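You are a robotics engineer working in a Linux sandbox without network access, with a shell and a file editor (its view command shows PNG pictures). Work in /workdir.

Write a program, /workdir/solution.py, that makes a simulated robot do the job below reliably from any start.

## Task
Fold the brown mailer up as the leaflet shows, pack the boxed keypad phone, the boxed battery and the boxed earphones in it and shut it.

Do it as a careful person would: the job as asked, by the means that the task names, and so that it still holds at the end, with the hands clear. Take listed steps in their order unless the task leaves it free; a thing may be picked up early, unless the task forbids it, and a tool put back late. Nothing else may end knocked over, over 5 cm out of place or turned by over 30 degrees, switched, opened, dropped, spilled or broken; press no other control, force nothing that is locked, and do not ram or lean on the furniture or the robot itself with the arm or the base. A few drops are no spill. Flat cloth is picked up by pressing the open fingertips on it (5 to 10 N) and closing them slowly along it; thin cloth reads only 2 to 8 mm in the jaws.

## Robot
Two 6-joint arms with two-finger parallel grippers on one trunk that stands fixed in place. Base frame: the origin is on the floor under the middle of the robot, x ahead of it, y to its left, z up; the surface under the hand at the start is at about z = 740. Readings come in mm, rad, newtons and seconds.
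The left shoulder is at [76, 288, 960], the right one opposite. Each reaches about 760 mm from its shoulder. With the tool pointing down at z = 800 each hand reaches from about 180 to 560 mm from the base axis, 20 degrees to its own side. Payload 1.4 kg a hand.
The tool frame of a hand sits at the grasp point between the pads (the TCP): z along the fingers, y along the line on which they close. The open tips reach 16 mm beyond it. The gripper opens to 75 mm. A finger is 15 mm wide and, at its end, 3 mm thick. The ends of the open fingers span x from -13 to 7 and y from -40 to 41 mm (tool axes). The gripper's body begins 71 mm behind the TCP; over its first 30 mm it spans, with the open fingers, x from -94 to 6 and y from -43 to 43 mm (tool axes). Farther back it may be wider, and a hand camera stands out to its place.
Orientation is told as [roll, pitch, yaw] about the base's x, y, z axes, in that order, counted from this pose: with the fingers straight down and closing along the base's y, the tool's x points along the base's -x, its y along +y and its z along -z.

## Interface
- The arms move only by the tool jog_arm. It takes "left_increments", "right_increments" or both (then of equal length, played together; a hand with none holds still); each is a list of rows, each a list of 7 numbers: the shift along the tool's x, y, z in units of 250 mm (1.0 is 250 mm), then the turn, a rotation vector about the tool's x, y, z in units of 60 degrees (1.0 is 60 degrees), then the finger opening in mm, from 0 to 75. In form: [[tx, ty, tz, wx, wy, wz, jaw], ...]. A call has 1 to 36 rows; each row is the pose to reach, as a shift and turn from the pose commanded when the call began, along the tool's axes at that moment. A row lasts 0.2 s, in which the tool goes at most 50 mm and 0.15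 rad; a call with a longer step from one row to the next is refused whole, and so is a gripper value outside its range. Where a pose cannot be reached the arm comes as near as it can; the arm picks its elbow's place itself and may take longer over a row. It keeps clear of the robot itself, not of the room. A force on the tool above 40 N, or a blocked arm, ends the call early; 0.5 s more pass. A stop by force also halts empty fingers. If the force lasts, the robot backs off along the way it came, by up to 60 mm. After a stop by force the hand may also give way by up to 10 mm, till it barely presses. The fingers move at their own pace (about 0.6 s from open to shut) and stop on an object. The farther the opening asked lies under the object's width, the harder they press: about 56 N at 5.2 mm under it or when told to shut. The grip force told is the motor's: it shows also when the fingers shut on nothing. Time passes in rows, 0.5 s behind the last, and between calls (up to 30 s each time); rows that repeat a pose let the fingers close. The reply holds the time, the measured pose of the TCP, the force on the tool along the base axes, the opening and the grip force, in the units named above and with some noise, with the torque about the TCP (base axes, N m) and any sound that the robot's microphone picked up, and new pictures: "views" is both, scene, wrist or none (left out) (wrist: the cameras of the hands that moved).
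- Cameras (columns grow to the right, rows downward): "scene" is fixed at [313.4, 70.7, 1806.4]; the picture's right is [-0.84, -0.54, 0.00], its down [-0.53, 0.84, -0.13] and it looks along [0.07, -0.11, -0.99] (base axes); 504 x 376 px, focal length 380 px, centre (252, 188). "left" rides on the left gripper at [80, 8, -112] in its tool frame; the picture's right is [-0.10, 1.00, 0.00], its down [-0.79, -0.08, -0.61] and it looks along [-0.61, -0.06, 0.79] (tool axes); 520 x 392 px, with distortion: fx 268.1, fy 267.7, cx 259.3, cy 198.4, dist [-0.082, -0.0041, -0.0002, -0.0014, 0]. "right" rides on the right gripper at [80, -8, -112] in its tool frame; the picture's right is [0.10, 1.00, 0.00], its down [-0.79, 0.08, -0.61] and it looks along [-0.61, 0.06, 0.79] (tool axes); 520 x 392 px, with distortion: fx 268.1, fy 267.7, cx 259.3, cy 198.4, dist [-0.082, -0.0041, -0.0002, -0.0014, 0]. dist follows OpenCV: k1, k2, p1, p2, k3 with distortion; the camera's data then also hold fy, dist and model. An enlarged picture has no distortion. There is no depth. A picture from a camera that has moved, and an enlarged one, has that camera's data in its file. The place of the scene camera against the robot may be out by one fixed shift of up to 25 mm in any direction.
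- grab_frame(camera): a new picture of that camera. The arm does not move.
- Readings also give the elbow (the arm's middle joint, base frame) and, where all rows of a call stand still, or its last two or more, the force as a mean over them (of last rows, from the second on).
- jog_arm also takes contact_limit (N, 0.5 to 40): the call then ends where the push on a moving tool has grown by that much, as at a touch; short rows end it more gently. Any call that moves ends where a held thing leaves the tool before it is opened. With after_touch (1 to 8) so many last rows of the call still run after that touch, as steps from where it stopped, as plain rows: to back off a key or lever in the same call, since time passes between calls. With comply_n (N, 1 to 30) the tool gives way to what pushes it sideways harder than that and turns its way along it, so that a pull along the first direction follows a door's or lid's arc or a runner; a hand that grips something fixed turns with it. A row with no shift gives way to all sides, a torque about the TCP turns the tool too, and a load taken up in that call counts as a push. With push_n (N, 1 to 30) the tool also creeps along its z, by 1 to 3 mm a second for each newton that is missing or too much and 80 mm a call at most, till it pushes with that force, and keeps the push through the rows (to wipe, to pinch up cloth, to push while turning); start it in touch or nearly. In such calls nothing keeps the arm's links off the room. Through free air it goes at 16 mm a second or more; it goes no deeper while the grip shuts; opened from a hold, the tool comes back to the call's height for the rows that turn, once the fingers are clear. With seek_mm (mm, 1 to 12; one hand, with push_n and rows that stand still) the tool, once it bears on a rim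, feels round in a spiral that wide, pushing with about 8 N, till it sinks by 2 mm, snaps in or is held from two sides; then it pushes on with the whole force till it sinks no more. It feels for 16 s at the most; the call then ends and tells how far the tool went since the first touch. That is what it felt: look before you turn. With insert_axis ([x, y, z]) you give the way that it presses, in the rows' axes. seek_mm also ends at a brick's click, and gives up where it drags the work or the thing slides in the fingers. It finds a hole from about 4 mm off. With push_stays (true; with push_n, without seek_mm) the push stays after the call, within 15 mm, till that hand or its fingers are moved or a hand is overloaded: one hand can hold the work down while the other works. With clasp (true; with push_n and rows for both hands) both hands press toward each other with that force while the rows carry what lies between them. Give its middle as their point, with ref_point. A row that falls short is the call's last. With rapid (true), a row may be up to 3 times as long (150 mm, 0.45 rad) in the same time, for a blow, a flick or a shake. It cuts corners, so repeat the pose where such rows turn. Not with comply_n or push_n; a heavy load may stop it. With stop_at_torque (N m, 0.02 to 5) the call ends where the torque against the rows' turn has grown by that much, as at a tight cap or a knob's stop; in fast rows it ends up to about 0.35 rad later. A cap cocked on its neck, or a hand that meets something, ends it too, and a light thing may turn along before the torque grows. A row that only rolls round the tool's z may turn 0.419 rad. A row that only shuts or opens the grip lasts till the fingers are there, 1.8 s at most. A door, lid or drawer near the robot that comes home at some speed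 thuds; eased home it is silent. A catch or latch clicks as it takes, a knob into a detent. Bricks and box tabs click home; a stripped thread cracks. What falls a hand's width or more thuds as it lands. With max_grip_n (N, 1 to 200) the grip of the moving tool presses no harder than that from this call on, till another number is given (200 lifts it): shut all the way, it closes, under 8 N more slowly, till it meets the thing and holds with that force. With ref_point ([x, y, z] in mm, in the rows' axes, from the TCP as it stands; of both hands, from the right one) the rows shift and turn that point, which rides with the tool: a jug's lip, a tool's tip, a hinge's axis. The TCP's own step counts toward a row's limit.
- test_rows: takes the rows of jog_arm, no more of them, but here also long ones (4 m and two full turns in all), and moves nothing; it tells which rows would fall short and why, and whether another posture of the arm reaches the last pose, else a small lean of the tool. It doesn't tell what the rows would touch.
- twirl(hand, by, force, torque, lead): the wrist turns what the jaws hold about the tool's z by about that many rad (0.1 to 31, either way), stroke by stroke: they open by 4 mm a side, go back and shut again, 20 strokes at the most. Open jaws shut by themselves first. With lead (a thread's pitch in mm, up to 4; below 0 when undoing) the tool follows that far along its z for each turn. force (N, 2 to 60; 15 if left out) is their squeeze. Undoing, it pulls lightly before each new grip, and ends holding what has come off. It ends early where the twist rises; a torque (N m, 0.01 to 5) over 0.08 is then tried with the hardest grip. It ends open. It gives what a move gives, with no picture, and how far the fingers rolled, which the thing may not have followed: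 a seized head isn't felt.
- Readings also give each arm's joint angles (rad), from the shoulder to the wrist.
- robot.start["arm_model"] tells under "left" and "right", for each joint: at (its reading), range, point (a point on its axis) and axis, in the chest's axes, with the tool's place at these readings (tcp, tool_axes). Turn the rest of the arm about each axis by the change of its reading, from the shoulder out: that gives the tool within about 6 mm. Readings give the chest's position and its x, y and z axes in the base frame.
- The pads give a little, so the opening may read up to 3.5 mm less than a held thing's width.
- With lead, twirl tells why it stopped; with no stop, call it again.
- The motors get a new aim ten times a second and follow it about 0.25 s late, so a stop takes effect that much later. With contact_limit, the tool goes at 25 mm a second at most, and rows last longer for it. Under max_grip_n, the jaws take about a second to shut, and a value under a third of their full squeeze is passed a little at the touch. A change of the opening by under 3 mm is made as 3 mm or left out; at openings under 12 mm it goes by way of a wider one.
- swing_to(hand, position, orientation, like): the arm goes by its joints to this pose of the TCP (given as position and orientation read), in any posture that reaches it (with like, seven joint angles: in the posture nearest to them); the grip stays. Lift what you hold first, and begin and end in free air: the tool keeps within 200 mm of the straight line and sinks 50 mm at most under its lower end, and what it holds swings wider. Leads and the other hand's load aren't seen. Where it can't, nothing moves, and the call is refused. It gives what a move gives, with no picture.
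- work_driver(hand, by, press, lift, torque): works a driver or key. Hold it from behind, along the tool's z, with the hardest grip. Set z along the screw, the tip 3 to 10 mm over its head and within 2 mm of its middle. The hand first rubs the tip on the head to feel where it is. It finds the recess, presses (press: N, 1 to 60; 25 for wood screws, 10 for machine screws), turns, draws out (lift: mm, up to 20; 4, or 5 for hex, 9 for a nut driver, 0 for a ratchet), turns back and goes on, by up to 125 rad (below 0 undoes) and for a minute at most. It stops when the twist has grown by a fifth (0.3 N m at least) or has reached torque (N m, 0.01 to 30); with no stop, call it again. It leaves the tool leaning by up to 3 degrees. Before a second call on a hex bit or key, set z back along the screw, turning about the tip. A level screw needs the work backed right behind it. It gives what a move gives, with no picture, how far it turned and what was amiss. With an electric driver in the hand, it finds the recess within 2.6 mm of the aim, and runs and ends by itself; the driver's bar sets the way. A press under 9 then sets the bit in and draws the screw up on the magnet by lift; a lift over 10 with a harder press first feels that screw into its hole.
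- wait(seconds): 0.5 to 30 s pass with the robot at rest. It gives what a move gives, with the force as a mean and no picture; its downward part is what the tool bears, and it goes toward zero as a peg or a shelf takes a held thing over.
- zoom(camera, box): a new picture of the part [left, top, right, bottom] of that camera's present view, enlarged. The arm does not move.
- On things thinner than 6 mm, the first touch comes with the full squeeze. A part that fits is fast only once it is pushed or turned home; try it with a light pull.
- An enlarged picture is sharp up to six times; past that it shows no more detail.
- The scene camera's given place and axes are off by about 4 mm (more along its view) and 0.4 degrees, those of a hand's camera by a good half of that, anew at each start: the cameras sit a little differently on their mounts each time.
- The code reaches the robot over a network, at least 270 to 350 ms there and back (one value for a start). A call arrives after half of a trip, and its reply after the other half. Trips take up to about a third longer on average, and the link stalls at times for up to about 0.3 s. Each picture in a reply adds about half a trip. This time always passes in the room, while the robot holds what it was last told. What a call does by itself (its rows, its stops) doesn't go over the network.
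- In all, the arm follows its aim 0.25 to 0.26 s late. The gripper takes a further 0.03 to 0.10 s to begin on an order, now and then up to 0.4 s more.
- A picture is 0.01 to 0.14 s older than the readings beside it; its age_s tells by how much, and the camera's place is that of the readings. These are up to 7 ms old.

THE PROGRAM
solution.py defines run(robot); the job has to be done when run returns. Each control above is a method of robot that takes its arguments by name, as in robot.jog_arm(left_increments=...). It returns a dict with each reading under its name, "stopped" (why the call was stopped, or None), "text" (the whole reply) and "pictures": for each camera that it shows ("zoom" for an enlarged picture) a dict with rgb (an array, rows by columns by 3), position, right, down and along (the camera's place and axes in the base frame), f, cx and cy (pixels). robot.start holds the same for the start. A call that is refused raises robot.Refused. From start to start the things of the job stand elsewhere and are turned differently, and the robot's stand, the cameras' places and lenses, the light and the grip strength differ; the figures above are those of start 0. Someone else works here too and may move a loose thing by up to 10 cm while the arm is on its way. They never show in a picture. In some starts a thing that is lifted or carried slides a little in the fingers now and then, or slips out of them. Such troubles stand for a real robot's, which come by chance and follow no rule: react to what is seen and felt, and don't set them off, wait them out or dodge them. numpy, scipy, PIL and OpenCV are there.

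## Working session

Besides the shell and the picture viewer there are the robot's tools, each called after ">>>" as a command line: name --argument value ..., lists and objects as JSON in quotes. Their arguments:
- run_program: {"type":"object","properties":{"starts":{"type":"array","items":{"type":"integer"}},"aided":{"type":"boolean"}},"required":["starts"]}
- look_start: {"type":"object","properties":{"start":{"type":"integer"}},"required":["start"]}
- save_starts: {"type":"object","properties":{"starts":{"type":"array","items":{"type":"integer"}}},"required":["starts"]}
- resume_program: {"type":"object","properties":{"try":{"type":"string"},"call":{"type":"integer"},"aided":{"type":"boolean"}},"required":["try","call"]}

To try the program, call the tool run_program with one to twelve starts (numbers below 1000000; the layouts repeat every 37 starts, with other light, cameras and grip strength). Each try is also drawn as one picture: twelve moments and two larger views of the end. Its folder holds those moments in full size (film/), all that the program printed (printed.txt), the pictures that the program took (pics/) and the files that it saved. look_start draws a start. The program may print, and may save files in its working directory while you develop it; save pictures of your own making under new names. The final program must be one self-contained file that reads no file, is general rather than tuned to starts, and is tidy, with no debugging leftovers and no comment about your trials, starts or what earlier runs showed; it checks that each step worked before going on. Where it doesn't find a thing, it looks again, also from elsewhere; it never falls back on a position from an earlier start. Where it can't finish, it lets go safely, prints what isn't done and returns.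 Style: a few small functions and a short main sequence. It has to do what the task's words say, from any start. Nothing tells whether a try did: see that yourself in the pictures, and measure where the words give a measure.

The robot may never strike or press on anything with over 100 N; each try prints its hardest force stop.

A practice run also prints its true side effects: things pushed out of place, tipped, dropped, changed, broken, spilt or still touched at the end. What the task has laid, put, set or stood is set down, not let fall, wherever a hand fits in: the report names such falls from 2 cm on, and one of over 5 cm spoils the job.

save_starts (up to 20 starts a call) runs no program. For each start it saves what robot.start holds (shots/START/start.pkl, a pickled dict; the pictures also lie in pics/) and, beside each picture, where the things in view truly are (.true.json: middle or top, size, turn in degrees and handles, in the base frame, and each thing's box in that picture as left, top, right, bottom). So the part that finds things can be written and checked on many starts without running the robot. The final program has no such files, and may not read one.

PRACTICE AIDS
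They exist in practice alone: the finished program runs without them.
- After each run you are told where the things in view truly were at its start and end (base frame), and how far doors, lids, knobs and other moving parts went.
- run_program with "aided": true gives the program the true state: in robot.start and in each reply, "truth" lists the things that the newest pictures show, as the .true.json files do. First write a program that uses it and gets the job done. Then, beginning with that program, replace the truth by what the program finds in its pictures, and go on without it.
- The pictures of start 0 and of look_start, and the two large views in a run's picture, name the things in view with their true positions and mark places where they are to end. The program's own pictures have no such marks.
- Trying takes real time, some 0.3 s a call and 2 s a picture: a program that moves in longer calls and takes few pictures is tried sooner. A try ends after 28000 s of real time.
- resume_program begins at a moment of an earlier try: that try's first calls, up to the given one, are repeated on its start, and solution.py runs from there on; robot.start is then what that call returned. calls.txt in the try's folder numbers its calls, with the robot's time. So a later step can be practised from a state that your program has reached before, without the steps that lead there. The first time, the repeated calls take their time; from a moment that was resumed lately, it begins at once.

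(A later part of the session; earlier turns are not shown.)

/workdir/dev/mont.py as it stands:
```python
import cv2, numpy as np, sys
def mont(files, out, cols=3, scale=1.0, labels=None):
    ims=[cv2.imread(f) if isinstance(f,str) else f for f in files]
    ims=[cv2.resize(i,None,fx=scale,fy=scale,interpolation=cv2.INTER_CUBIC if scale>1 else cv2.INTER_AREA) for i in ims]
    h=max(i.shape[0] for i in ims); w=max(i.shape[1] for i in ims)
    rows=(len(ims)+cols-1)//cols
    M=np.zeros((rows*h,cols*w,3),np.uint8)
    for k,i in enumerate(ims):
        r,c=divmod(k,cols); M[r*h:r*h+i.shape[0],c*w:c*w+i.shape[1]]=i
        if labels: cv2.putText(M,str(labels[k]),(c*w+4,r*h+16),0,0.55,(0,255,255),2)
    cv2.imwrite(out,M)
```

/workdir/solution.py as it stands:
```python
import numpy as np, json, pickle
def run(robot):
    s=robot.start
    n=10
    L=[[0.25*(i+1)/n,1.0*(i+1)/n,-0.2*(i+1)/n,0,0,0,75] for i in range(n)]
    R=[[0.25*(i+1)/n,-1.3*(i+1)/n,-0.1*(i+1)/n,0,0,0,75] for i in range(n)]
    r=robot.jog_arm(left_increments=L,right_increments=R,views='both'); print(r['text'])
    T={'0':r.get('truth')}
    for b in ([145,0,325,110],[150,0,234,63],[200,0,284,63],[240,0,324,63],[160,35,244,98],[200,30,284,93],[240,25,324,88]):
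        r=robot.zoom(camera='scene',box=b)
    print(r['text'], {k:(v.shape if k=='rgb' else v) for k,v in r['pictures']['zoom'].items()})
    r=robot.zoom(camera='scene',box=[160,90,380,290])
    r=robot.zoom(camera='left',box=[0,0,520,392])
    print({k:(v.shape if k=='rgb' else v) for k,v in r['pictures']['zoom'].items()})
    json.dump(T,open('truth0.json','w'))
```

View /workdir/dev/a.png

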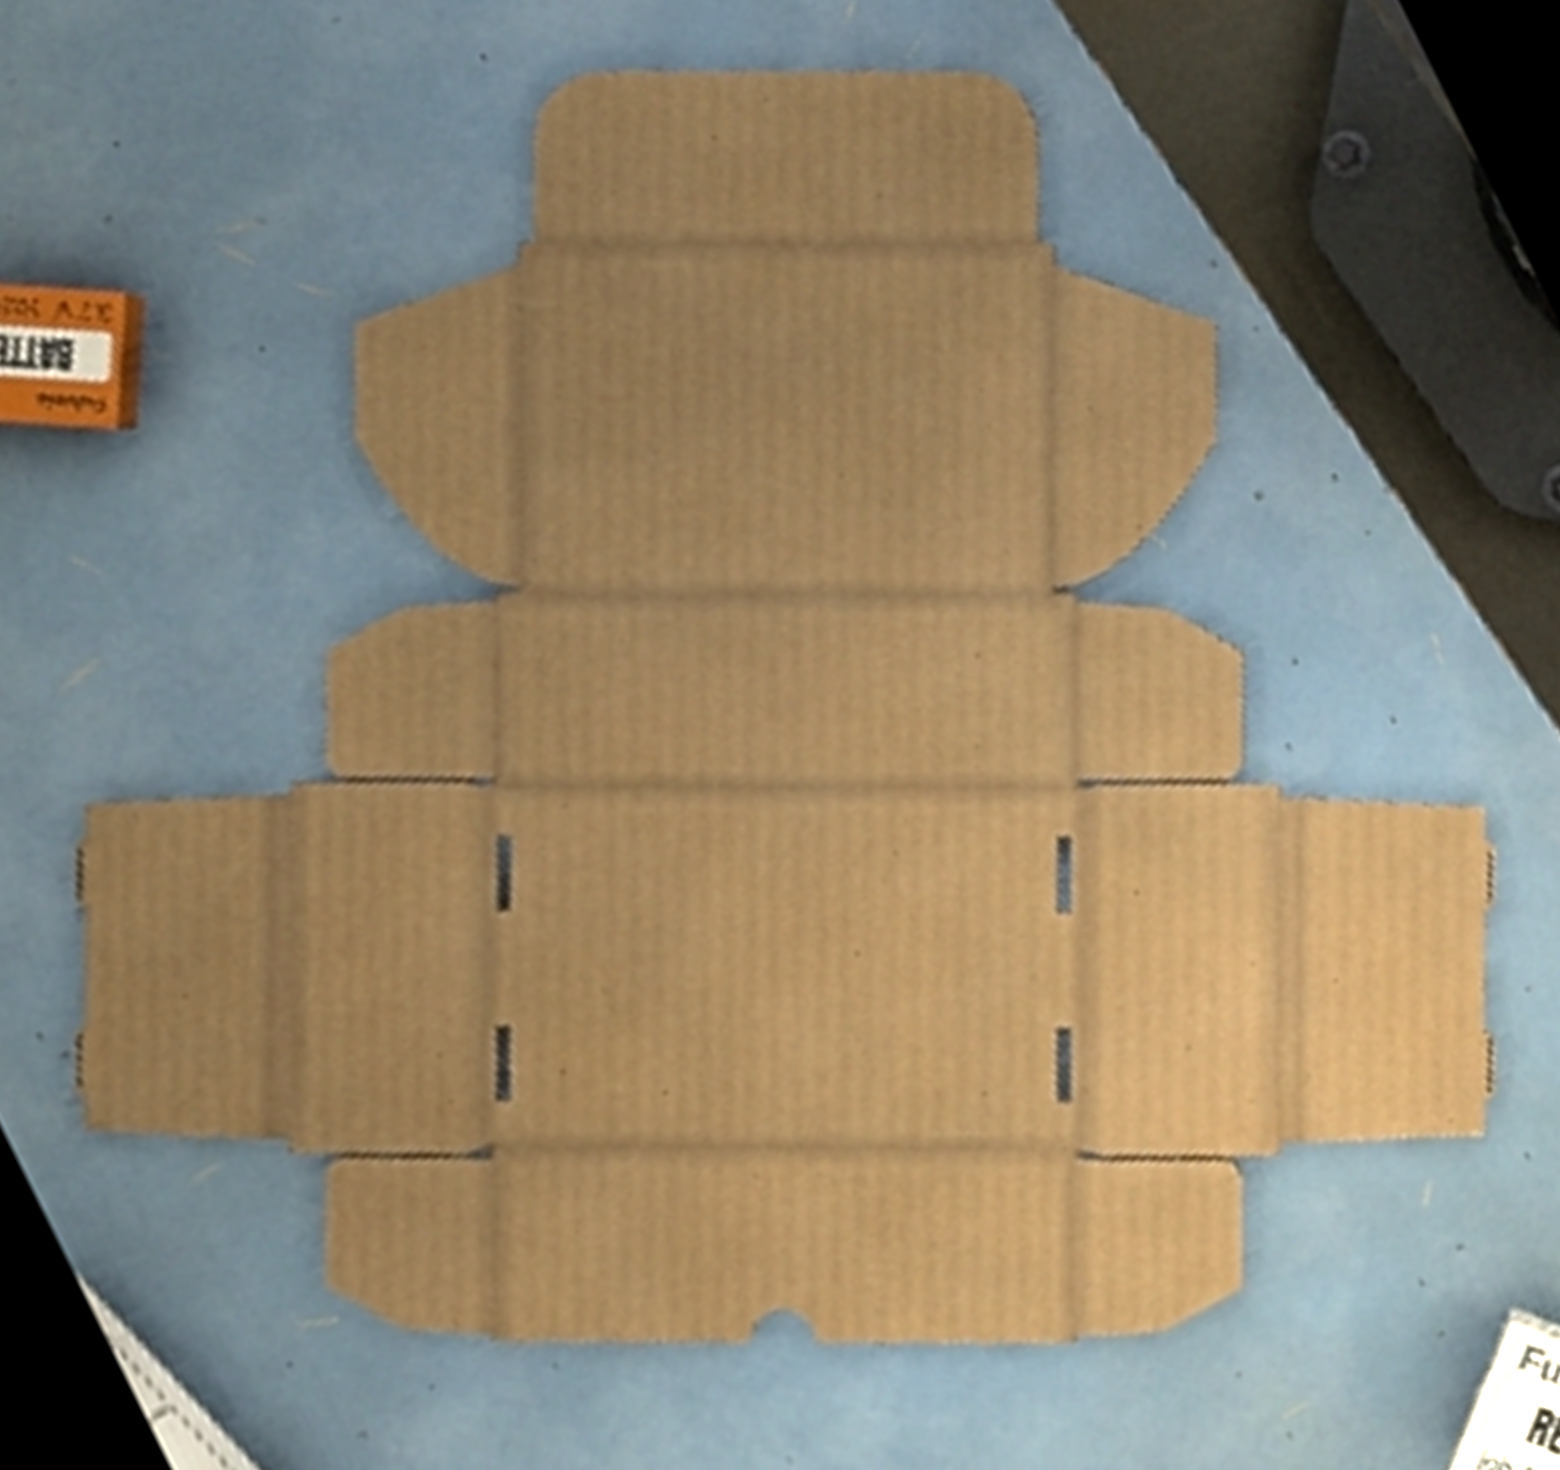

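```bash
cd /workdir; cat > dev/kin.py <<'E'
import numpy as np
from scipy.spatial.transform import Rotation as Rot
np.set_printoptions(precision=2,suppress=True,linewidth=200)
DOWN=np.diag([-1.,1,-1])
def rv(v): return Rot.from_rotvec(v).as_matrix()
def log(R): return Rot.from_matrix(R).as_rotvec()
def rx(d): return rv([np.radians(d),0,0])
def ry(d): return rv([0,np.radians(d),0])
def rz(d): return rv([0,0,np.radians(d)])
def from_rpy(o): return Rot.from_euler('xyz',o).as_matrix()@DOWN
def to_rpy(R): return Rot.from_matrix(R@DOWN).as_euler('xyz')
LO=np.array([-2.583,-1.536,0.035,-1.536,0.035,-2.059]);HI=np.array([3.019,2.059,3.054,1.536,3.107,2.059])
def chain(h):
    s=1 if h=='left' else -1
    P=np.array([[60,300*s,919],[80,300*s,960],[80,300*s,1224],[20,300*s,1469],[-19.5,300*s,1543],[20,264.7*s,1543.]])
    A=np.array([[0,0,-s],[0,1,0],[0,1,0],[0,1,0],[-s,0,0],[0,1,0.]])
    return P,A,np.array([64,133.7*s,1543.]),np.array([[1,0,0],[0,0,-s],[0,s,0.]])
def fk(h,q,full=False):
    P,A,t,T=chain(h); R=np.eye(3); p=np.zeros(3); Ps=[];As=[]
    for i in range(6):
        Ps.append(R@P[i]+p);As.append(R@A[i]); r=rv(A[i]*q[i]); p=p+R@(P[i]-r@P[i]); R=R@r
    if full: return R@t+p,R@T,np.array(Ps),np.array(As)
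    return R@t+p,R@T
def q6(r,h): return np.delete(r[h+'_joint angles'],2)
if __name__=='__main__':
    import pickle
    for k in range(3):
        s=pickle.load(open(f'shots/{k}/start.pkl','rb'))
        for h in('left','right'):
            p,R=fk(h,q6(s,h)); print(p-s[h+'_position'],np.degrees(log(R@from_rpy(s[h+'_orientation']).T)))
E
python3 dev/kin.py
cat > dev/fit0.py <<'E'
import sys; sys.path.insert(0,'dev')
from kin import *
import cv2,pickle,json
from scipy.optimize import least_squares
half=[(0,293),(64,293),(73,290.5),(79.5,284),(82.2,275),(82.2,236.7),(88,236.7),(88.5,228.5),(140.7,211),(140.7,172.3),(133,158),(122.7,144.5),(106.3,130.4),(95,124.8),(89.3,123),(96,119.5),(122.7,118),(149.5,104),(149.5,64),(149.5,60.5),(161,60.5),(161,56.5),(229,53.6),(229,-53.6),(161,-56.5),(161,-60.5),(149.5,-60.5),(149.5,-104),(122.7,-119.5),(96,-121.5),(11,-122),(8,-114),(0,-111)]
OUT=np.array(half+[(-u,v) for u,v in half[-2:0:-1]],float)
def samples(step=4):
    P=[];N=[]
    for a,b in zip(OUT,np.roll(OUT,-1,0)):
        L=np.linalg.norm(b-a)
        if L<12: continue
        for t in np.arange(3,L-2,step):
            d=(b-a)/L;P.append(a+d*t);N.append([-d[1],d[0]])
    return np.array(P),np.array(N)
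def proj(c,R,p,X):
    Y=(X-p)@R; x=Y[:,0]/Y[:,2];y=Y[:,1]/Y[:,2]
    if 'dist' in c:
        k1,k2,p1,p2,_=c['dist'];r=x*x+y*y;g=1+k1*r+k2*r*r
        x,y=x*g+2*p1*x*y+p2*(r+2*x*x),y*g+p1*(r+2*y*y)+2*p2*x*y
    return np.c_[x*c['f']+c['cx']-.5,y*c.get('fy',c['f'])+c['cy']-.5]
def brown(rgb):
    f=cv2.GaussianBlur(rgb.astype('f4'),(0,0),.7)+3
    return (f[...,0]-f[...,2])/(f[...,0]+f[...,2])
from scipy.ndimage import map_coordinates
def fitcam(c,pose,show=None):
    R0=np.c_[c['right'],c['down'],c['along']];p0=np.array(c['position'])
    P,N=samples();Rb=rz(pose[2]);W=lambda Q:np.c_[Q,0*Q[:,0]+742]@Rb.T+[pose[0],pose[1],0]
    X=W(P);Xn=W(P+N);B=brown(c['rgb']);x=np.zeros(6)
    cam=lambda x:(R0@rv(x[3:]/200),p0+x[:3])
    # coarse
    Xi=W(P-3*N);Xo=W(P+3*N);best=-1e9
    Bs=np.clip((B-0.0)*8,-1,1)
    for a in np.arange(-24,25,2):
      for b in np.arange(-24,25,2):
        for g in (-12,-6,0,6,12):
            y=np.array([0,0,0,a,b,g]);ui=proj(c,*cam(y),Xi);uo=proj(c,*cam(y),Xo)
            s=(map_coordinates(Bs,ui.T[::-1],order=0)-map_coordinates(Bs,uo.T[::-1],order=0)).sum()
            if s>best:best=s;x=y*1.
    for w in (10,8,6,4,3,3):
        u=proj(c,*cam(x),X);n=proj(c,*cam(x),Xn)-u
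        t=proj(c,*cam(x),W(P+N[:,::-1]*[1,-1]))-u;t/=np.linalg.norm(t,axis=1)[:,None];n-=t*(n*t).sum(1)[:,None];n/=np.linalg.norm(n,axis=1)[:,None]
        s=np.arange(-w-1,w+1.01,.25);S=u[:,None]+s[None,:,None]*n[:,None]
        pr=map_coordinates(B,[S[...,1],S[...,0]],order=1,cval=np.nan);g=pr[:,:-8]-pr[:,8:]
        g=np.nan_to_num(g);k=g.argmax(1);i=np.arange(len(k));ok=(g.max(1)>.12)&(pr[i,k+8]<0.0)&(k>0)&(k<g.shape[1]-1)
        tg=S[i,k+4][ok]
        f=lambda x:np.r_[((proj(c,*cam(x),X[ok])-tg)*n[ok]).sum(1),x/60]
        x=least_squares(f,x,loss='cauchy',f_scale=.5).x
    if show is not None:
        im=np.ascontiguousarray(c['rgb'][...,::-1]);cv2.polylines(im,[(proj(c,*cam(x),W(OUT))*16).astype('i4')],True,(0,255,0),1,16,4);cv2.polylines(im,[(proj(c,R0,p0,W(OUT))*16).astype('i4')],True,(0,0,255),1,16,4);show.append(im)
    return cam(x),ok.sum(),np.median(abs(f(x)))
if __name__=='__main__':
  show=[]
  for k in range(14):
    s=pickle.load(open(f'shots/{k}/start.pkl','rb'))
    m=[t for t in json.load(open(f'shots/{k}/pics/000_scene.true.json'))['things'] if t['name']=='brown mailer'][0]
    for h in('left','right'):
        c=s['pictures'][h];(R,p),n,e=fitcam(c,m['centre'][:2]+[m['yaw']],show)
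        R0=np.c_[c['right'],c['down'],c['along']];dR=R@R0.T;t=np.array(s[h+'_position'])
        q=q6(s,h);Ra=rz(np.degrees(q[0])*(-1 if h=='left' else 1))
        print(k,h,n,round(e,2),'cam',Ra.T@(p-c['position']),'tcp',Ra.T@(p+dR@(t-c['position'])-t),'rot',Ra.T@np.degrees(log(dR)))
  from mont import mont
  mont(show[:12],'dev/a.png',4)
E
python3 dev/fit0.py
```

```text
[ 0.09  0.36 -0.1 ] [-0.03 -0.    0.12]
[-0.06  0.06  0.03] [0.05 0.01 0.06]
[ 0.26  0.26 -0.06] [ 0.03 -0.09  0.11]
[ 0.34  0.2  -0.28] [ 0.02 -0.03 -0.  ]
[-0.    0.14  0.12] [ 0.02 -0.03  0.17]
[ 0.   -0.29 -0.55] [0.01 0.12 0.  ]
0 left 95 0.16 cam [  2.12 -10.49  -6.95] tcp [ 7.2  -9.85 -3.47] rot [-0.07 -2.88  0.63]
0 right 168 0.22 cam [ 3.28  5.48 -1.05] tcp [ 0.91 -1.88 -1.98] rot [-2.3   1.   -2.09]
1 left 223 0.22 cam [ 0.6  -1.14  3.16] tcp [-2.61 -0.01  0.98] rot [-0.45  1.58  1.47]
1 right 177 0.24 cam [ 1.99  6.15 -2.1 ] tcp [-0.56  0.   -0.59] rot [-2.17  0.47 -1.8 ]
2 left 245 0.25 cam [-7.31 -4.37 -1.69] tcp [-2.88 -4.89  1.42] rot [ 0.6  -2.09 -1.21]
2 right 306 0.24 cam [ 6.03 -1.1  -2.44] tcp [ 3.26 -3.44 -3.58] rot [-1.22  1.42  0.03]
3 left 185 0.25 cam [ 2.84 -2.86 -1.32] tcp [-1.05  0.45 -3.29] rot [0.96 1.77 1.09]
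3 right 91 0.02 cam [  4.53   2.54 -10.84] tcp [ 4.2  -2.05 -9.26] rot [-1.55 -0.35 -1.33]
4 left 240 0.24 cam [-5.84 -3.43 -6.11] tcp [ 0.6  -4.89 -2.19] rot [ 0.54 -2.76 -1.92]
4 right 232 0.23 cam [ 4.82 -0.99 -0.25] tcp [-0.45 -5.38 -2.24] rot [-0.96  2.06 -2.05]
5 left 181 0.24 cam [ 1.05 -6.36 -3.41] tcp [ 0.19 -0.2  -2.65] rot [1.92 0.04 1.83]
5 right 223 0.25 cam [-1.73 19.34 -5.27] tcp [ 2.79 11.56  0.32] rot [-1.41 -3.64 -3.93]
6 left 292 0.25 cam [1.93 9.47 4.99] tcp [-0.11  5.51  2.78] rot [ 0.68  1.9  -4.07]
6 right 266 0.25 cam [-3.13 -0.77 -1.59] tcp [-0.84  1.73 -0.91] rot [ 0.33 -0.7   1.48]
7 left 138 0.21 cam [-3.56  7.6  -0.52] tcp [-0.94  0.42  0.71] rot [-1.35 -1.05 -3.27]
7 right 146 0.22 cam [ 8.28 -4.46  0.34] tcp [-0.31 -9.04 -2.87] rot [ 0.23  2.68 -4.43]
8 left 248 0.24 cam [-5.09 -9.47 -5.74] tcp [ 1.35 -7.49 -0.76] rot [ 0.55 -3.64  0.73]
8 right 264 0.24 cam [ 1.11 -0.59 -0.72] tcp [2.96 1.49 0.04] rot [ 0.99 -0.92  0.12]
9 left 77 0.08 cam [6.82 6.82 1.14] tcp [ 4.88  2.91 -1.06] rot [ 0.51  1.9  -3.84]
9 right 207 0.22 cam [-6.75  3.25 -4.25] tcp [1.67 7.54 0.14] rot [-0.44 -3.17  3.92]
10 left 207 0.23 cam [ 2.41  6.36 -1.49] tcp [-0.31  6.5  -2.87] rot [-0.2   1.16  0.5 ]
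10 right 308 0.24 cam [ 3.46 -4.06  9.12] tcp [-3.21 -2.51  4.52] rot [-0.03  3.44  1.2 ]
11 left 129 0.2 cam [ 4.41 -3.94 -4.56] tcp [ 2.89  4.29 -2.61] rot [3.76 0.51 0.79]
11 right 271 0.24 cam [ 1.4   3.87 -5.03] tcp [ 1.49  1.41 -4.15] rot [ 0.02 -0.73 -2.01]
12 left 266 0.24 cam [-3.64  2.03 -1.49] tcp [-2.52  0.87 -1.1 ] rot [ 0.14 -0.25 -1.12]
12 right 6 0.03 cam [-2.82  0.76  5.91] tcp [-3.23 -1.3   6.26] rot [-0.19 -0.19 -1.33]
13 left 258 0.25 cam [ 2.8  15.63  6.7 ] tcp [-7.12 13.26  0.44] rot [ 0.12  5.93 -2.41]
13 right 214 0.25 cam [1.96 1.07 3.1 ] tcp [-1.06  0.06  1.16] rot [ 1.78  1.12 -3.38]
```

View /workdir/dev/a.png

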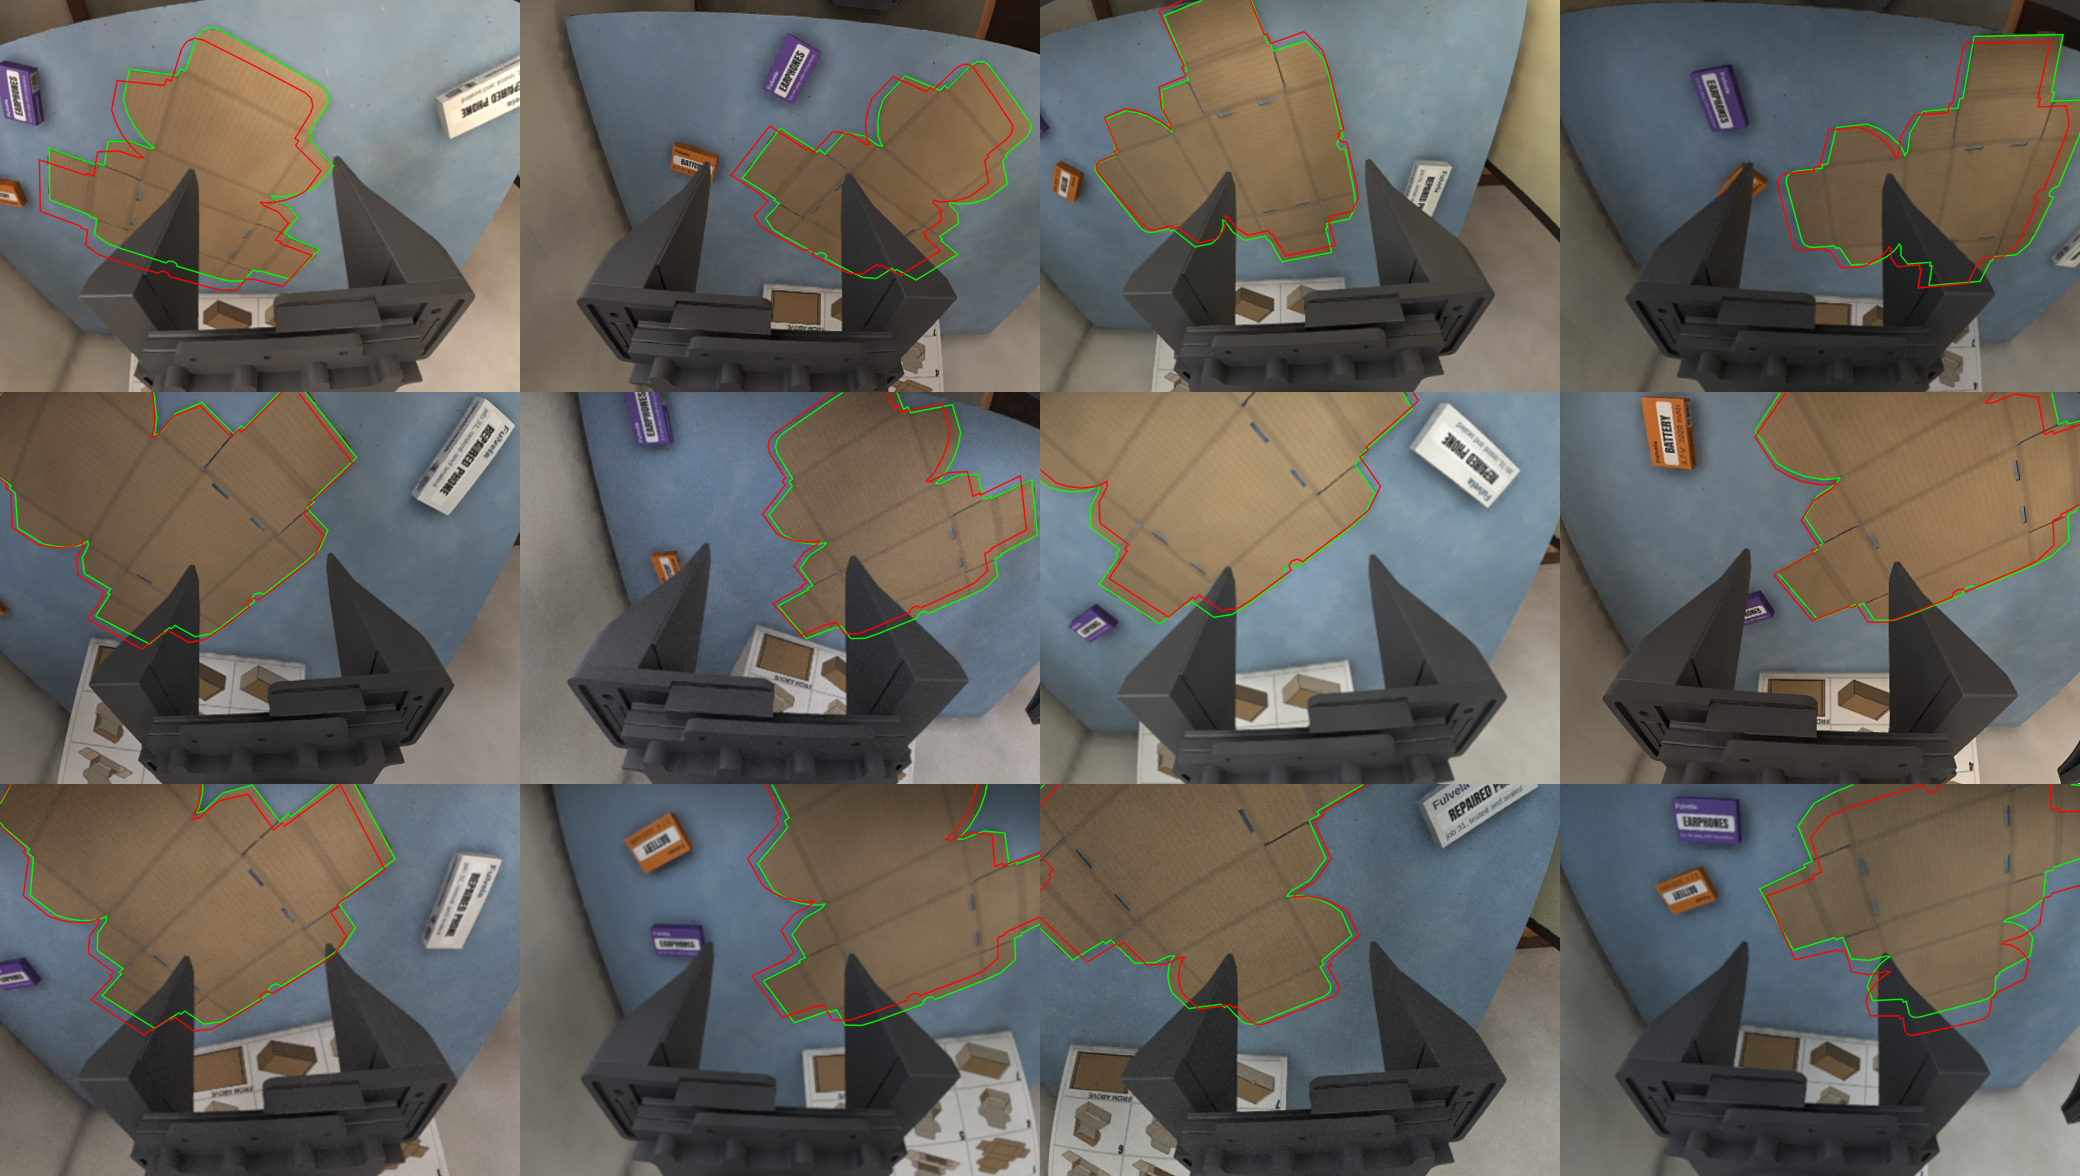

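```bash
cd /workdir; cat > dev/lib0.py <<'E'
import numpy as np, pickle, json
from scipy.spatial.transform import Rotation as Rot
np.set_printoptions(precision=2,suppress=True,linewidth=200)
DOWN=np.diag([-1.,1,-1])
def rv(v): return Rot.from_rotvec(v).as_matrix()
def log(R): return Rot.from_matrix(R).as_rotvec()
def rx(d): return rv([np.radians(d),0,0])
def ry(d): return rv([0,np.radians(d),0])
def rz(d): return rv([0,0,np.radians(d)])
def from_rpy(o): return Rot.from_euler('xyz',o).as_matrix()@DOWN
def to_rpy(R): return Rot.from_matrix(R@DOWN).as_euler('xyz')
LO=np.array([-2.583,-1.536,0.035,-1.536,0.035,-2.059]);HI=np.array([3.019,2.059,3.054,1.536,3.107,2.059])
def chain(h):
    s=1 if h=='left' else -1
    P=np.array([[60,300*s,919],[80,300*s,960],[80,300*s,1224],[20,300*s,1469],[-19.5,300*s,1543],[20,264.7*s,1543.]])
    A=np.array([[0,0,-s],[0,1,0],[0,1,0],[0,1,0],[-s,0,0],[0,1,0.]])
    return P,A,np.array([64,133.7*s,1543.]),np.array([[1,0,0],[0,0,-s],[0,s,0.]])
def fk(h,q,full=False):
    P,A,t,T=chain(h); R=np.eye(3); p=np.zeros(3); Ps=[];As=[]
    rs=Rot.from_rotvec(A*np.asarray(q)[:,None]).as_matrix()
    for i in range(6):
        Ps.append(R@P[i]+p);As.append(R@A[i]); r=rs[i]; p=p+R@(P[i]-r@P[i]); R=R@r
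    if full: return R@t+p,R@T,np.array(Ps),np.array(As)
    return R@t+p,R@T
def ik(h,p,R,q=None,n=60):
    q=np.array([0.3,0.4,1.4,1.2,1.57,0.3]) if q is None else np.array(q,float)
    for _ in range(n):
        t,T,P,A=fk(h,q,True); e=np.r_[p-t,200*log(R@T.T)]
        if np.linalg.norm(e)<.02: break
        J=np.r_[np.cross(A,t-P).T,200*A.T]
        d=J.T@np.linalg.solve(J@J.T+25*np.eye(6),e); q=np.clip(q+d*min(1,.4/abs(d).max()),LO,HI)
    return q,np.linalg.norm(e)
def q6(r,h): return np.delete(r[h+'_joint angles'],2)
def meas(r,h): return np.array(r[h+'_position']),from_rpy(r[h+'_orientation'])
class Bot:
    def __init__(s,robot):
        s.r=robot; s.last=robot.start; s.cmd={h:meas(s.last,h) for h in('left','right')}; s.jaw={h:75 for h in s.cmd}; s.log=[]
    def jog(s,paths,**kw):
        n=max(len(v) for v in paths.values())
        for a in range(0,n,36):
            args={}
            for h,path in paths.items():
                path=(path+[path[-1]]*n)[a:min(n,a+36)]; p0,R0=s.cmd[h]
                args[h+'_increments']=[[*map(float,R0.T@(p-p0)/250),*map(float,log(R0.T@R)/np.radians(60)),float(j)] for p,R,j in path]
                s.cmd[h]=path[-1][:2]; s.jaw[h]=path[-1][2]
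            k=dict(kw)
            if a+36<n: k.pop('views',None)
            r=s.last=s.r.jog_arm(**args,**k)
            if r['stopped']:
                print('STOP',r['stopped'])
                for h in paths: s.cmd[h]=meas(r,h)
                break
        s.log.append(dict(r,cmd=dict(s.cmd)))
        return r
    def line(s,h,p,R=None,jaw=None,step=30,turn=.12,start=None):
        p0,R0=start or s.cmd[h]; p=np.array(p,float); R=R0 if R is None else R; w=log(R@R0.T)
        n=max(1,int(np.ceil(max(np.linalg.norm(p-p0)/step,np.linalg.norm(w)/turn))))
        return [(p0+(p-p0)*k/n,rv(w*k/n)@R0,s.jaw[h] if jaw is None else jaw) for k in range(1,n+1)]
    def go(s,h,p,R=None,jaw=None,step=30,hold=0,**kw):
        path=s.line(h,p,R,jaw,step)
        return s.jog({h:path+[path[-1]]*hold},**kw)
    def save(s,f='log.pkl'): pickle.dump(s.log,open(f,'wb'))
E
cat > dev/e1.py <<'E'
def run(robot):
    b=Bot(robot); rng=np.random.default_rng(1)
    b.log.append(dict(robot.start,cmd=dict(b.cmd)))
    print(robot.test_rows(left_increments=[[0,0,0,0,0,0,75],[-2,0,0,0,0,0,75]])['text'])
    park={'left':[230,330,990],'right':[230,-300,990]}
    b.jog({h:b.line(h,park[h],DOWN) for h in park},views='scene')
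    for h in park:
        sg=1 if h=='left' else -1
        k=0
        while k<22:
            yaw=rng.uniform(-100,40)*sg; tilt=rng.uniform(-35,25); roll=rng.uniform(-25,25)
            R=rz(yaw)@ry(tilt)@rx(roll)@DOWN
            tgt=np.array([440,0,740])+rng.uniform(-60,60,3)*[1,1,0]
            look=R@np.array([-.45,0,.89]); p=tgt-look*rng.uniform(250,340)-R@np.array([80,0,-112])
            q,e=ik(h,p,R)
            if e>1 or p[2]<830 or p[0]<240 or p[1]*sg<-80 or p[1]*sg>300 or min((q-LO).min(),(HI-q).min())<.1: continue
            k+=1
            r=b.go(h,p,R,hold=2,views='wrist'); m=meas(r,h)
            print(h,p,q,'err',m[0]-p,np.degrees(log(m[1]@R.T)),r[h+'_force'])
        b.go(h,park[h],DOWN)
    for roll,jaw in((0,75),(90,75),(90,0),(0,0),(-90,0)):
        R=ry(-90)@DOWN@rz(roll)
        r=b.go('left',[600,150,1100],R,jaw,hold=3,views='both')
        c=r['pictures']['scene']; d=meas(r,'left')[0]-60*R[:,2]-30*R[:,0]-c['position']; u=d@c['right']/(d@c['along'])*c['f']+c['cx']; v=d@c['down']/(d@c['along'])*c['f']+c['cy']
        z=robot.zoom(camera='scene',box=[float(u-100),float(max(0,v-75)),float(u+100),float(max(0,v-75)+150)]); b.log[-1]['zoom']=z['pictures']['zoom']
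    b.save()
E
cat dev/lib0.py dev/e1.py > solution.py
```

```text
(no output)
```

>>> run_program --starts '[26]'

```text
start 26: the program ran to its end; ended at 171 s after 58 calls; force stops 0; side effects: none; picture: runs/005_start26/film.png
truly, at the start (base frame, mm): brown mailer middle [440.0, 18.0, 741.0], turned -94.0 degrees; boxed keypad phone middle [380.0, 378.0, 749.0], turned -12.0 degrees; brown mailer inside top [444.0, 18.0, 743.0], turned -94.0 degrees; boxed battery middle [430.0, -277.0, 748.0], turned -48.0 degrees; boxed earphones middle [615.0, -252.0, 748.0], turned -84.0 degrees; brown mailer left front ear middle [359.0, 145.0, 741.0], turned to -0.0 degrees (shut 90.0, open 0.0); brown mailer front wall middle [350.0, 24.0, 741.0], turned to 0.0 degrees (shut 90.0, open 0.0); brown mailer right front ear middle [343.0, -97.0, 741.0], turned to -0.0 degrees (shut 90.0, open 0.0); brown mailer left outer wall middle [449.0, 148.0, 741.0], turned to -0.0 degrees (shut 90.0, open 0.0); brown mailer left wall top middle [451.0, 183.0, 741.0], turned to 0.0 degrees (shut 90.0, open 0.0); brown mailer right wall top middle [429.0, -146.0, 741.0], turned to 0.0 degrees (shut 90.0, open 0.0); brown mailer left inner wall middle [454.0, 217.0, 741.0], turned to 0.0 degrees (shut 90.0, open 0.0); brown mailer right outer wall middle [432.0, -111.0, 741.0], turned to -0.0 degrees (shut 90.0, open 0.0); brown mailer right inner wall middle [427.0, -180.0, 741.0], turned to 0.0 degrees (shut 90.0, open 0.0); brown mailer left back ear middle [537.0, 133.0, 741.0], turned to 0.0 degrees (shut 90.0, open 0.0); brown mailer back wall middle [531.0, 12.0, 741.0], turned to -0.0 degrees (shut 90.0, open 0.0)
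truly, at the end (base frame, mm): brown mailer middle [440.0, 18.0, 741.0], turned -94.0 degrees; boxed keypad phone middle [380.0, 378.0, 749.0], turned -12.0 degrees; brown mailer inside top [444.0, 18.0, 743.0], turned -94.0 degrees; boxed battery middle [430.0, -277.0, 748.0], turned -48.0 degrees; boxed earphones middle [615.0, -252.0, 748.0], turned -84.0 degrees; brown mailer right inner wall middle [427.0, -180.0, 741.0], turned to 0.0 degrees (shut 90.0, open 0.0); brown mailer right front ear middle [343.0, -97.0, 741.0], turned to -0.0 degrees (shut 90.0, open 0.0); brown mailer right wall top middle [429.0, -146.0, 741.0], turned to 0.0 degrees (shut 90.0, open 0.0); brown mailer right outer wall middle [432.0, -111.0, 741.0], turned to -0.0 degrees (shut 90.0, open 0.0); brown mailer left back ear middle [537.0, 133.0, 741.0], turned to 0.0 degrees (shut 90.0, open 0.0); brown mailer left lid wing middle [627.0, 116.0, 741.0], turned to 0.0 degrees (shut 90.0, open 0.0); brown mailer left outer wall middle [449.0, 148.0, 741.0], turned to -0.0 degrees (shut 90.0, open 0.0); brown mailer left wall top middle [451.0, 183.0, 741.0], turned to 0.0 degrees (shut 90.0, open 0.0); brown mailer left inner wall middle [454.0, 217.0, 741.0], turned to 0.0 degrees (shut 90.0, open 0.0); brown mailer back wall middle [531.0, 12.0, 741.0], turned to -0.0 degrees (shut 90.0, open 0.0); brown mailer lid middle [619.0, 6.0, 741.0], turned to -0.0 degrees (shut 90.0, open 0.0)
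truly, parts that move: brown mailer left front ear turns from 90 (shut) to 0 (open) degrees: -0 at the start, -0 to -0 on the way, -0 at the end; brown mailer front wall turns from 90 (shut) to 0 (open) degrees: 0 at the start, 0 to 0 on the way, 0 at the end; brown mailer right front ear turns from 90 (shut) to 0 (open) degrees: -0 at the start, -0 to -0 on the way, -0 at the end; brown mailer left outer wall turns from 90 (shut) to 0 (open) degrees: -0 at the start, -0 to -0 on the way, -0 at the end; brown mailer left wall top turns from 90 (shut) to 0 (open) degrees: 0 at the start, 0 to 0 on the way, 0 at the end; brown mailer right wall top turns from 90 (shut) to 0 (open) degrees: 0 at the start, 0 to 0 on the way, 0 at the end; brown mailer left inner wall turns from 90 (shut) to 0 (open) degrees: 0 at the start, 0 to 0 on the way, 0 at the end; brown mailer right outer wall turns from 90 (shut) to 0 (open) degrees: -0 at the start, -0 to -0 on the way, -0 at the end
24.88 -25.56 903.23] [0.92 0.61 1.36 1.16 1.87 0.14] err [ 0.82  0.96 -2.53] [-0.07  0.2  -0.28] [0.9, 2.1, -0.2]
right [370.42 -92.5  854.36] [0.42 0.54 1.68 0.82 1.26 0.26] err [-0.22 -0.1   2.04] [-0.13 -0.5   0.21] [0.4, 0.1, 0.4]
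right [ 385.28 -114.02  870.83] [ 0.42  0.74  1.29  1.25  1.22 -0.47] err [-0.28 -0.18  0.77] [ 0.13 -0.02 -0.21] [-1.4, -0.1, -0.3]
right [ 431.4  -131.36  865.12] [ 0.38  0.79  1.18  1.34  1.22 -1.38] err [-0.7   1.26  0.88] [ 0.11 -0.2   0.11] [-2.0, -0.6, 0.1]
right [437.25 -99.88 858.23] [ 0.52  0.47  1.75  0.59  1.45 -0.96] err [ 1.15  0.18 -2.13] [ 0.15  0.14 -0.02] [1.6, 0.5, -0.4]
right [430.97 -88.03 886.91] [ 0.54  0.72  1.2   1.11  1.57 -0.21] err [-1.17  0.93  1.59] [ 0.19 -0.21  0.19] [-2.0, -0.3, 0.6]
right [353.98 -29.91 840.01] [0.73 0.45 1.83 0.59 1.75 0.95] err [-0.88 -0.89 -1.41] [-0.16  0.12  0.25] [2.1, 0.7, 0.4]
right [ 425.77 -116.9   835.09] [ 0.43  0.31  2.17  0.08  1.28 -0.95] err [-0.07  1.4  -0.39] [ 0.14 -0.15  0.11] [-0.3, 0.6, -0.5]
right [332.17  61.36 861.37] [0.96 0.57 1.57 0.76 1.91 1.41] err [-0.77 -0.56  1.43] [ 0.44 -0.12 -0.08] [-1.0, -2.2, -0.2]
right [292.96 -17.48 871.1 ] [0.85 0.1  2.25 0.29 1.74 1.17] err [-0.26 -0.02 -0.3 ] [-0.23 -0.14 -0.4 ] [1.2, 2.6, -0.8]
right [387.18 -14.4  852.98] [ 0.82  1.01  0.87  1.35  1.83 -0.1 ] err [-0.28  0.7   0.32] [ 0.71 -0.2  -0.15] [-2.2, -2.9, -0.8]
right [343.39 -40.18 918.98] [ 0.92  0.69  1.21  1.32  1.91 -0.32] err [ 1.31  1.38 -1.58] [-0.05  0.2  -0.12] [0.1, 1.4, 0.0]
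right [422.71 -28.16 868.56] [ 0.69  1.02  0.74  1.4   1.56 -0.52] err [0.99 0.16 1.04] [ 0.39 -0.58 -0.08] [-3.2, -2.2, -0.5]
right [385.8    5.77 835.61] [0.77 0.51 1.81 0.32 1.68 0.21] err [ 0.5  -0.67 -2.21] [-0.11  0.23 -0.07] [-0.7, -0.8, 0.4]
right [308.16 -13.82 875.52] [1.01 0.38 1.83 0.65 1.96 0.16] err [ 0.14  0.92 -2.12] [ 0.18 -0.11  0.08] [0.7, 1.6, -0.1]
right [349.62  30.91 875.67] [0.86 0.49 1.64 0.66 1.79 0.8 ] err [-0.32 -0.71  0.73] [-0.26 -0.15  0.33] [-1.3, -0.4, 0.2]
right [385.23  30.39 873.65] [0.86 0.89 0.96 1.25 1.97 1.03] err [-0.83  1.31  2.25] [0.36 0.1  0.15] [-1.1, -0.9, -0.8]
right [417.86 -49.01 878.  ] [ 0.69  0.66  1.34  0.98  1.59 -0.73] err [ 0.04  1.21 -1.6 ] [-0.01 -0.12 -0.1 ] [0.8, 1.2, -0.6]
right [404.28 -13.03 870.6 ] [0.46 0.7  1.43 0.86 1.14 0.97] err [-0.18  0.33 -2.3 ] [-0.44  0.12  0.17] [1.3, 1.3, -0.4]
right [275.33 -30.55 869.97] [0.94 0.06 2.27 0.36 1.9  1.16] err [ 0.77  0.15 -0.47] [ 0.07  0.13 -0.11] [0.6, 1.7, 0.2]
```

```bash
cd /workdir; head -c 700 runs/005_start26/printed.txt; cat > dev/an1.py <<'E'
import sys; sys.path.insert(0,'dev')
from fit0 import *
from lib0 import *
from mont import mont
L=pickle.load(open('runs/005_start26/log.pkl','rb'))
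mont([np.ascontiguousarray((255*(l['zoom']['rgb']/255.)**.55).astype('u1')[...,::-1]) for l in L if 'zoom' in l],'dev/a.png',3,1.3)
D={'left':[],'right':[]}
for l in L[2:-5]:
    for h in D:
        if h in l['pictures']:
            c=l['pictures'][h];(R,p),n,e=fitcam(c,[440,18,-93.9])
            t,T=meas(l,h);R0=np.c_[c['right'],c['down'],c['along']]
            D[h].append(dict(q=q6(l,h),R=R,p=p,n=n,t=t,T=T,R0=R0,p0=np.array(c['position']),cmd=l['cmd'][h]))
pickle.dump(D,open('dev/cal26.pkl','wb'))
E
python3 dev/an1.py
cat > dev/an2.py <<'E'
import sys; sys.path.insert(0,'dev')
from lib0 import *
from scipy.optimize import least_squares
D=pickle.load(open('dev/cal26.pkl','rb'))
for h in D:
    S=[d for d in D[h] if d['n']>170]
    def res(x):
        o=[]
        for d in S:
            t0,T0=fk(h,d['q']);t,T=fk(h,d['q']+np.radians(x[:6]))
            # carry the read camera
            dR=T@T0.T; Rc=dR@d['R0']@rv(np.radians(x[9:12])); pc=t+dR@(d['p0']-t0)+T@x[6:9]+x[12:15]
            o.append(np.r_[d['p']-pc,5*np.degrees(log(d['R']@Rc.T))])
        return np.array(o)
    for w in ([.1]*6+[.2]*3+[2]*3+[10]*3,[.1]*6+[.2]*3+[2]*3+[.1]*3):
        x=least_squares(lambda x:np.r_[res(x).ravel(),x*w],np.zeros(15),loss='soft_l1').x
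        print(h,len(S),x,'rms',res(x).std(0),'raw',np.sqrt((res(0*x)**2).mean(0)))
    print(np.c_[res(x),[d['n'] for d in S]])
E
python3 dev/an2.py
```

```text
left hand would fall short: row 2 (row 2: joint 4 at its end (1 is at the shoulder); short by 372.0 mm and 0.0 rad; no clear posture reaches the last pose from here)
left [428.36  64.26 891.96] [ 0.49  0.93  0.83  1.42  1.23 -0.54] err [-0.86  1.24 -0.06] [0.41 0.1  0.16] [1.7, 0.0, -0.1]
left [420.92  49.34 856.05] [ 0.77  0.68  1.46  0.78  1.94 -0.31] err [-0.22 -0.34 -0.55] [-0.27  0.21  0.03] [0.0, 0.8, -0.2]
left [358.81 -10.93 837.59] [0.91 0.75 1.37 0.92 2.01 0.65] err [ 0.49 -0.27  0.91] [-0.4  -0.09 -0.15] [-1.1, 2.1, 0.0]
left [361.67  74.46 887.6 ] [ 0.81  0.34  1.83  0.69  1.8  -0.58] err [-0.07 -0.66 -0.4 ] [ 0.2  -0.17  0.22] [0.4, -1.4, 0.4]
left [439.97 118.2  882.68] [ 0.36 left 20 [ 1.87 -2.7   4.02 -5.69  1.77  0.67  3.97 -3.66 -2.36  0.02  0.17  0.25 -0.11 -0.01 -0.  ] rms [1.49 3.51 2.76 0.99 1.9  0.54] raw [12.23  7.78  4.33  8.26 22.66  4.41]
left 20 [  0.65   0.01   0.01  -4.57   1.77  -0.59  -0.04   0.1    0.37   0.07  -0.03  -0.03 -20.66   0.71   3.  ] rms [0.58 0.37 0.48 0.54 0.63 0.53] raw [12.23  7.78  4.33  8.26 22.66  4.41]
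[[ -1.02  -0.38  -0.45  -0.26   0.32  -0.02 192.  ]
 [  0.26  -0.11  -0.67  -0.16   0.63   0.   239.  ]
 [  0.09  -0.24   0.16  -0.78   0.57  -1.13 210.  ]
 [  0.5   -0.38   0.65   0.6   -0.69   0.66 190.  ]
 [ -0.3   -0.15   0.4    1.17  -0.55   0.56 180.  ]
 [ -0.46  -0.29  -0.44   0.43  -0.07  -0.1  208.  ]
 [ -0.15  -0.82   0.4    0.13  -1.54  -0.44 221.  ]
 [  0.24  -0.28   0.2   -1.04   0.17   0.59 201.  ]
 [  0.13   0.12  -0.67  -0.24   0.66   0.59 228.  ]
 [ -0.89   0.39   0.04   0.51  -0.54   0.24 177.  ]
 [ -0.45   0.08  -0.89  -0.21   0.44  -0.04 176.  ]
 [  0.7    0.66  -0.24   0.07   0.51  -0.09 207.  ]
 [ -0.32   0.01   0.36  -0.01  -0.2   -0.59 228.  ]
 [  0.46   0.39  -0.1    0.11   0.78  -0.48 251.  ]
 [  1.27  -0.31   1.05   0.58   0.74  -0.8  190.  ]
 [  0.15   0.27   0.37  -0.37   0.23   0.67 215.  ]
 [ -1.05  -0.17  -0.41   0.98  -0.91  -0.07 185.  ]
 [  0.39   0.59   0.25   0.61  -0.75   0.65 221.  ]
 [ -0.26   0.3    0.21  -0.12   0.35  -0.12 263.  ]
 [  0.45   0.34  -0.21  -0.2    0.33   0.68 212.  ]]
right 7 [-0.11  1.2  -1.42  2.42  1.6  -0.78 -3.86  0.57  1.93 -0.02  0.05  0.02  0.01  0.01 -0.  ] rms [0.97 0.53 1.19 0.3  0.33 0.8 ] raw [ 5.84  3.19  3.76 14.2   2.33  1.25]
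right 7 [ 0.02  0.14 -0.05  2.13  1.6  -0.65 -2.84  1.13 -0.06 -0.04  0.04 -0.    5.6   2.88 -2.22] rms [0.8  0.45 0.72 0.29 0.26 0.81] raw [ 5.84  3.19  3.76 14.2   2.33  1.25]
[[ -0.05   0.37   0.31   0.3   -0.34  -1.18 210.  ]
 [ -0.02  -0.06   0.81   0.31  -0.03  -0.31 171.  ]
 [  0.61   0.07   0.88   0.35   0.37  -0.48 195.  ]
 [  0.51  -1.04  -1.09  -0.02  -0.2   -0.25 203.  ]
 [ -0.57   0.42   0.06  -0.49   0.02   1.19 216.  ]
 [ -1.8    0.09  -0.93  -0.24  -0.34   1.15 186.  ]
 [  0.6   -0.08  -0.26   0.04   0.24   0.39 229.  ]]
```

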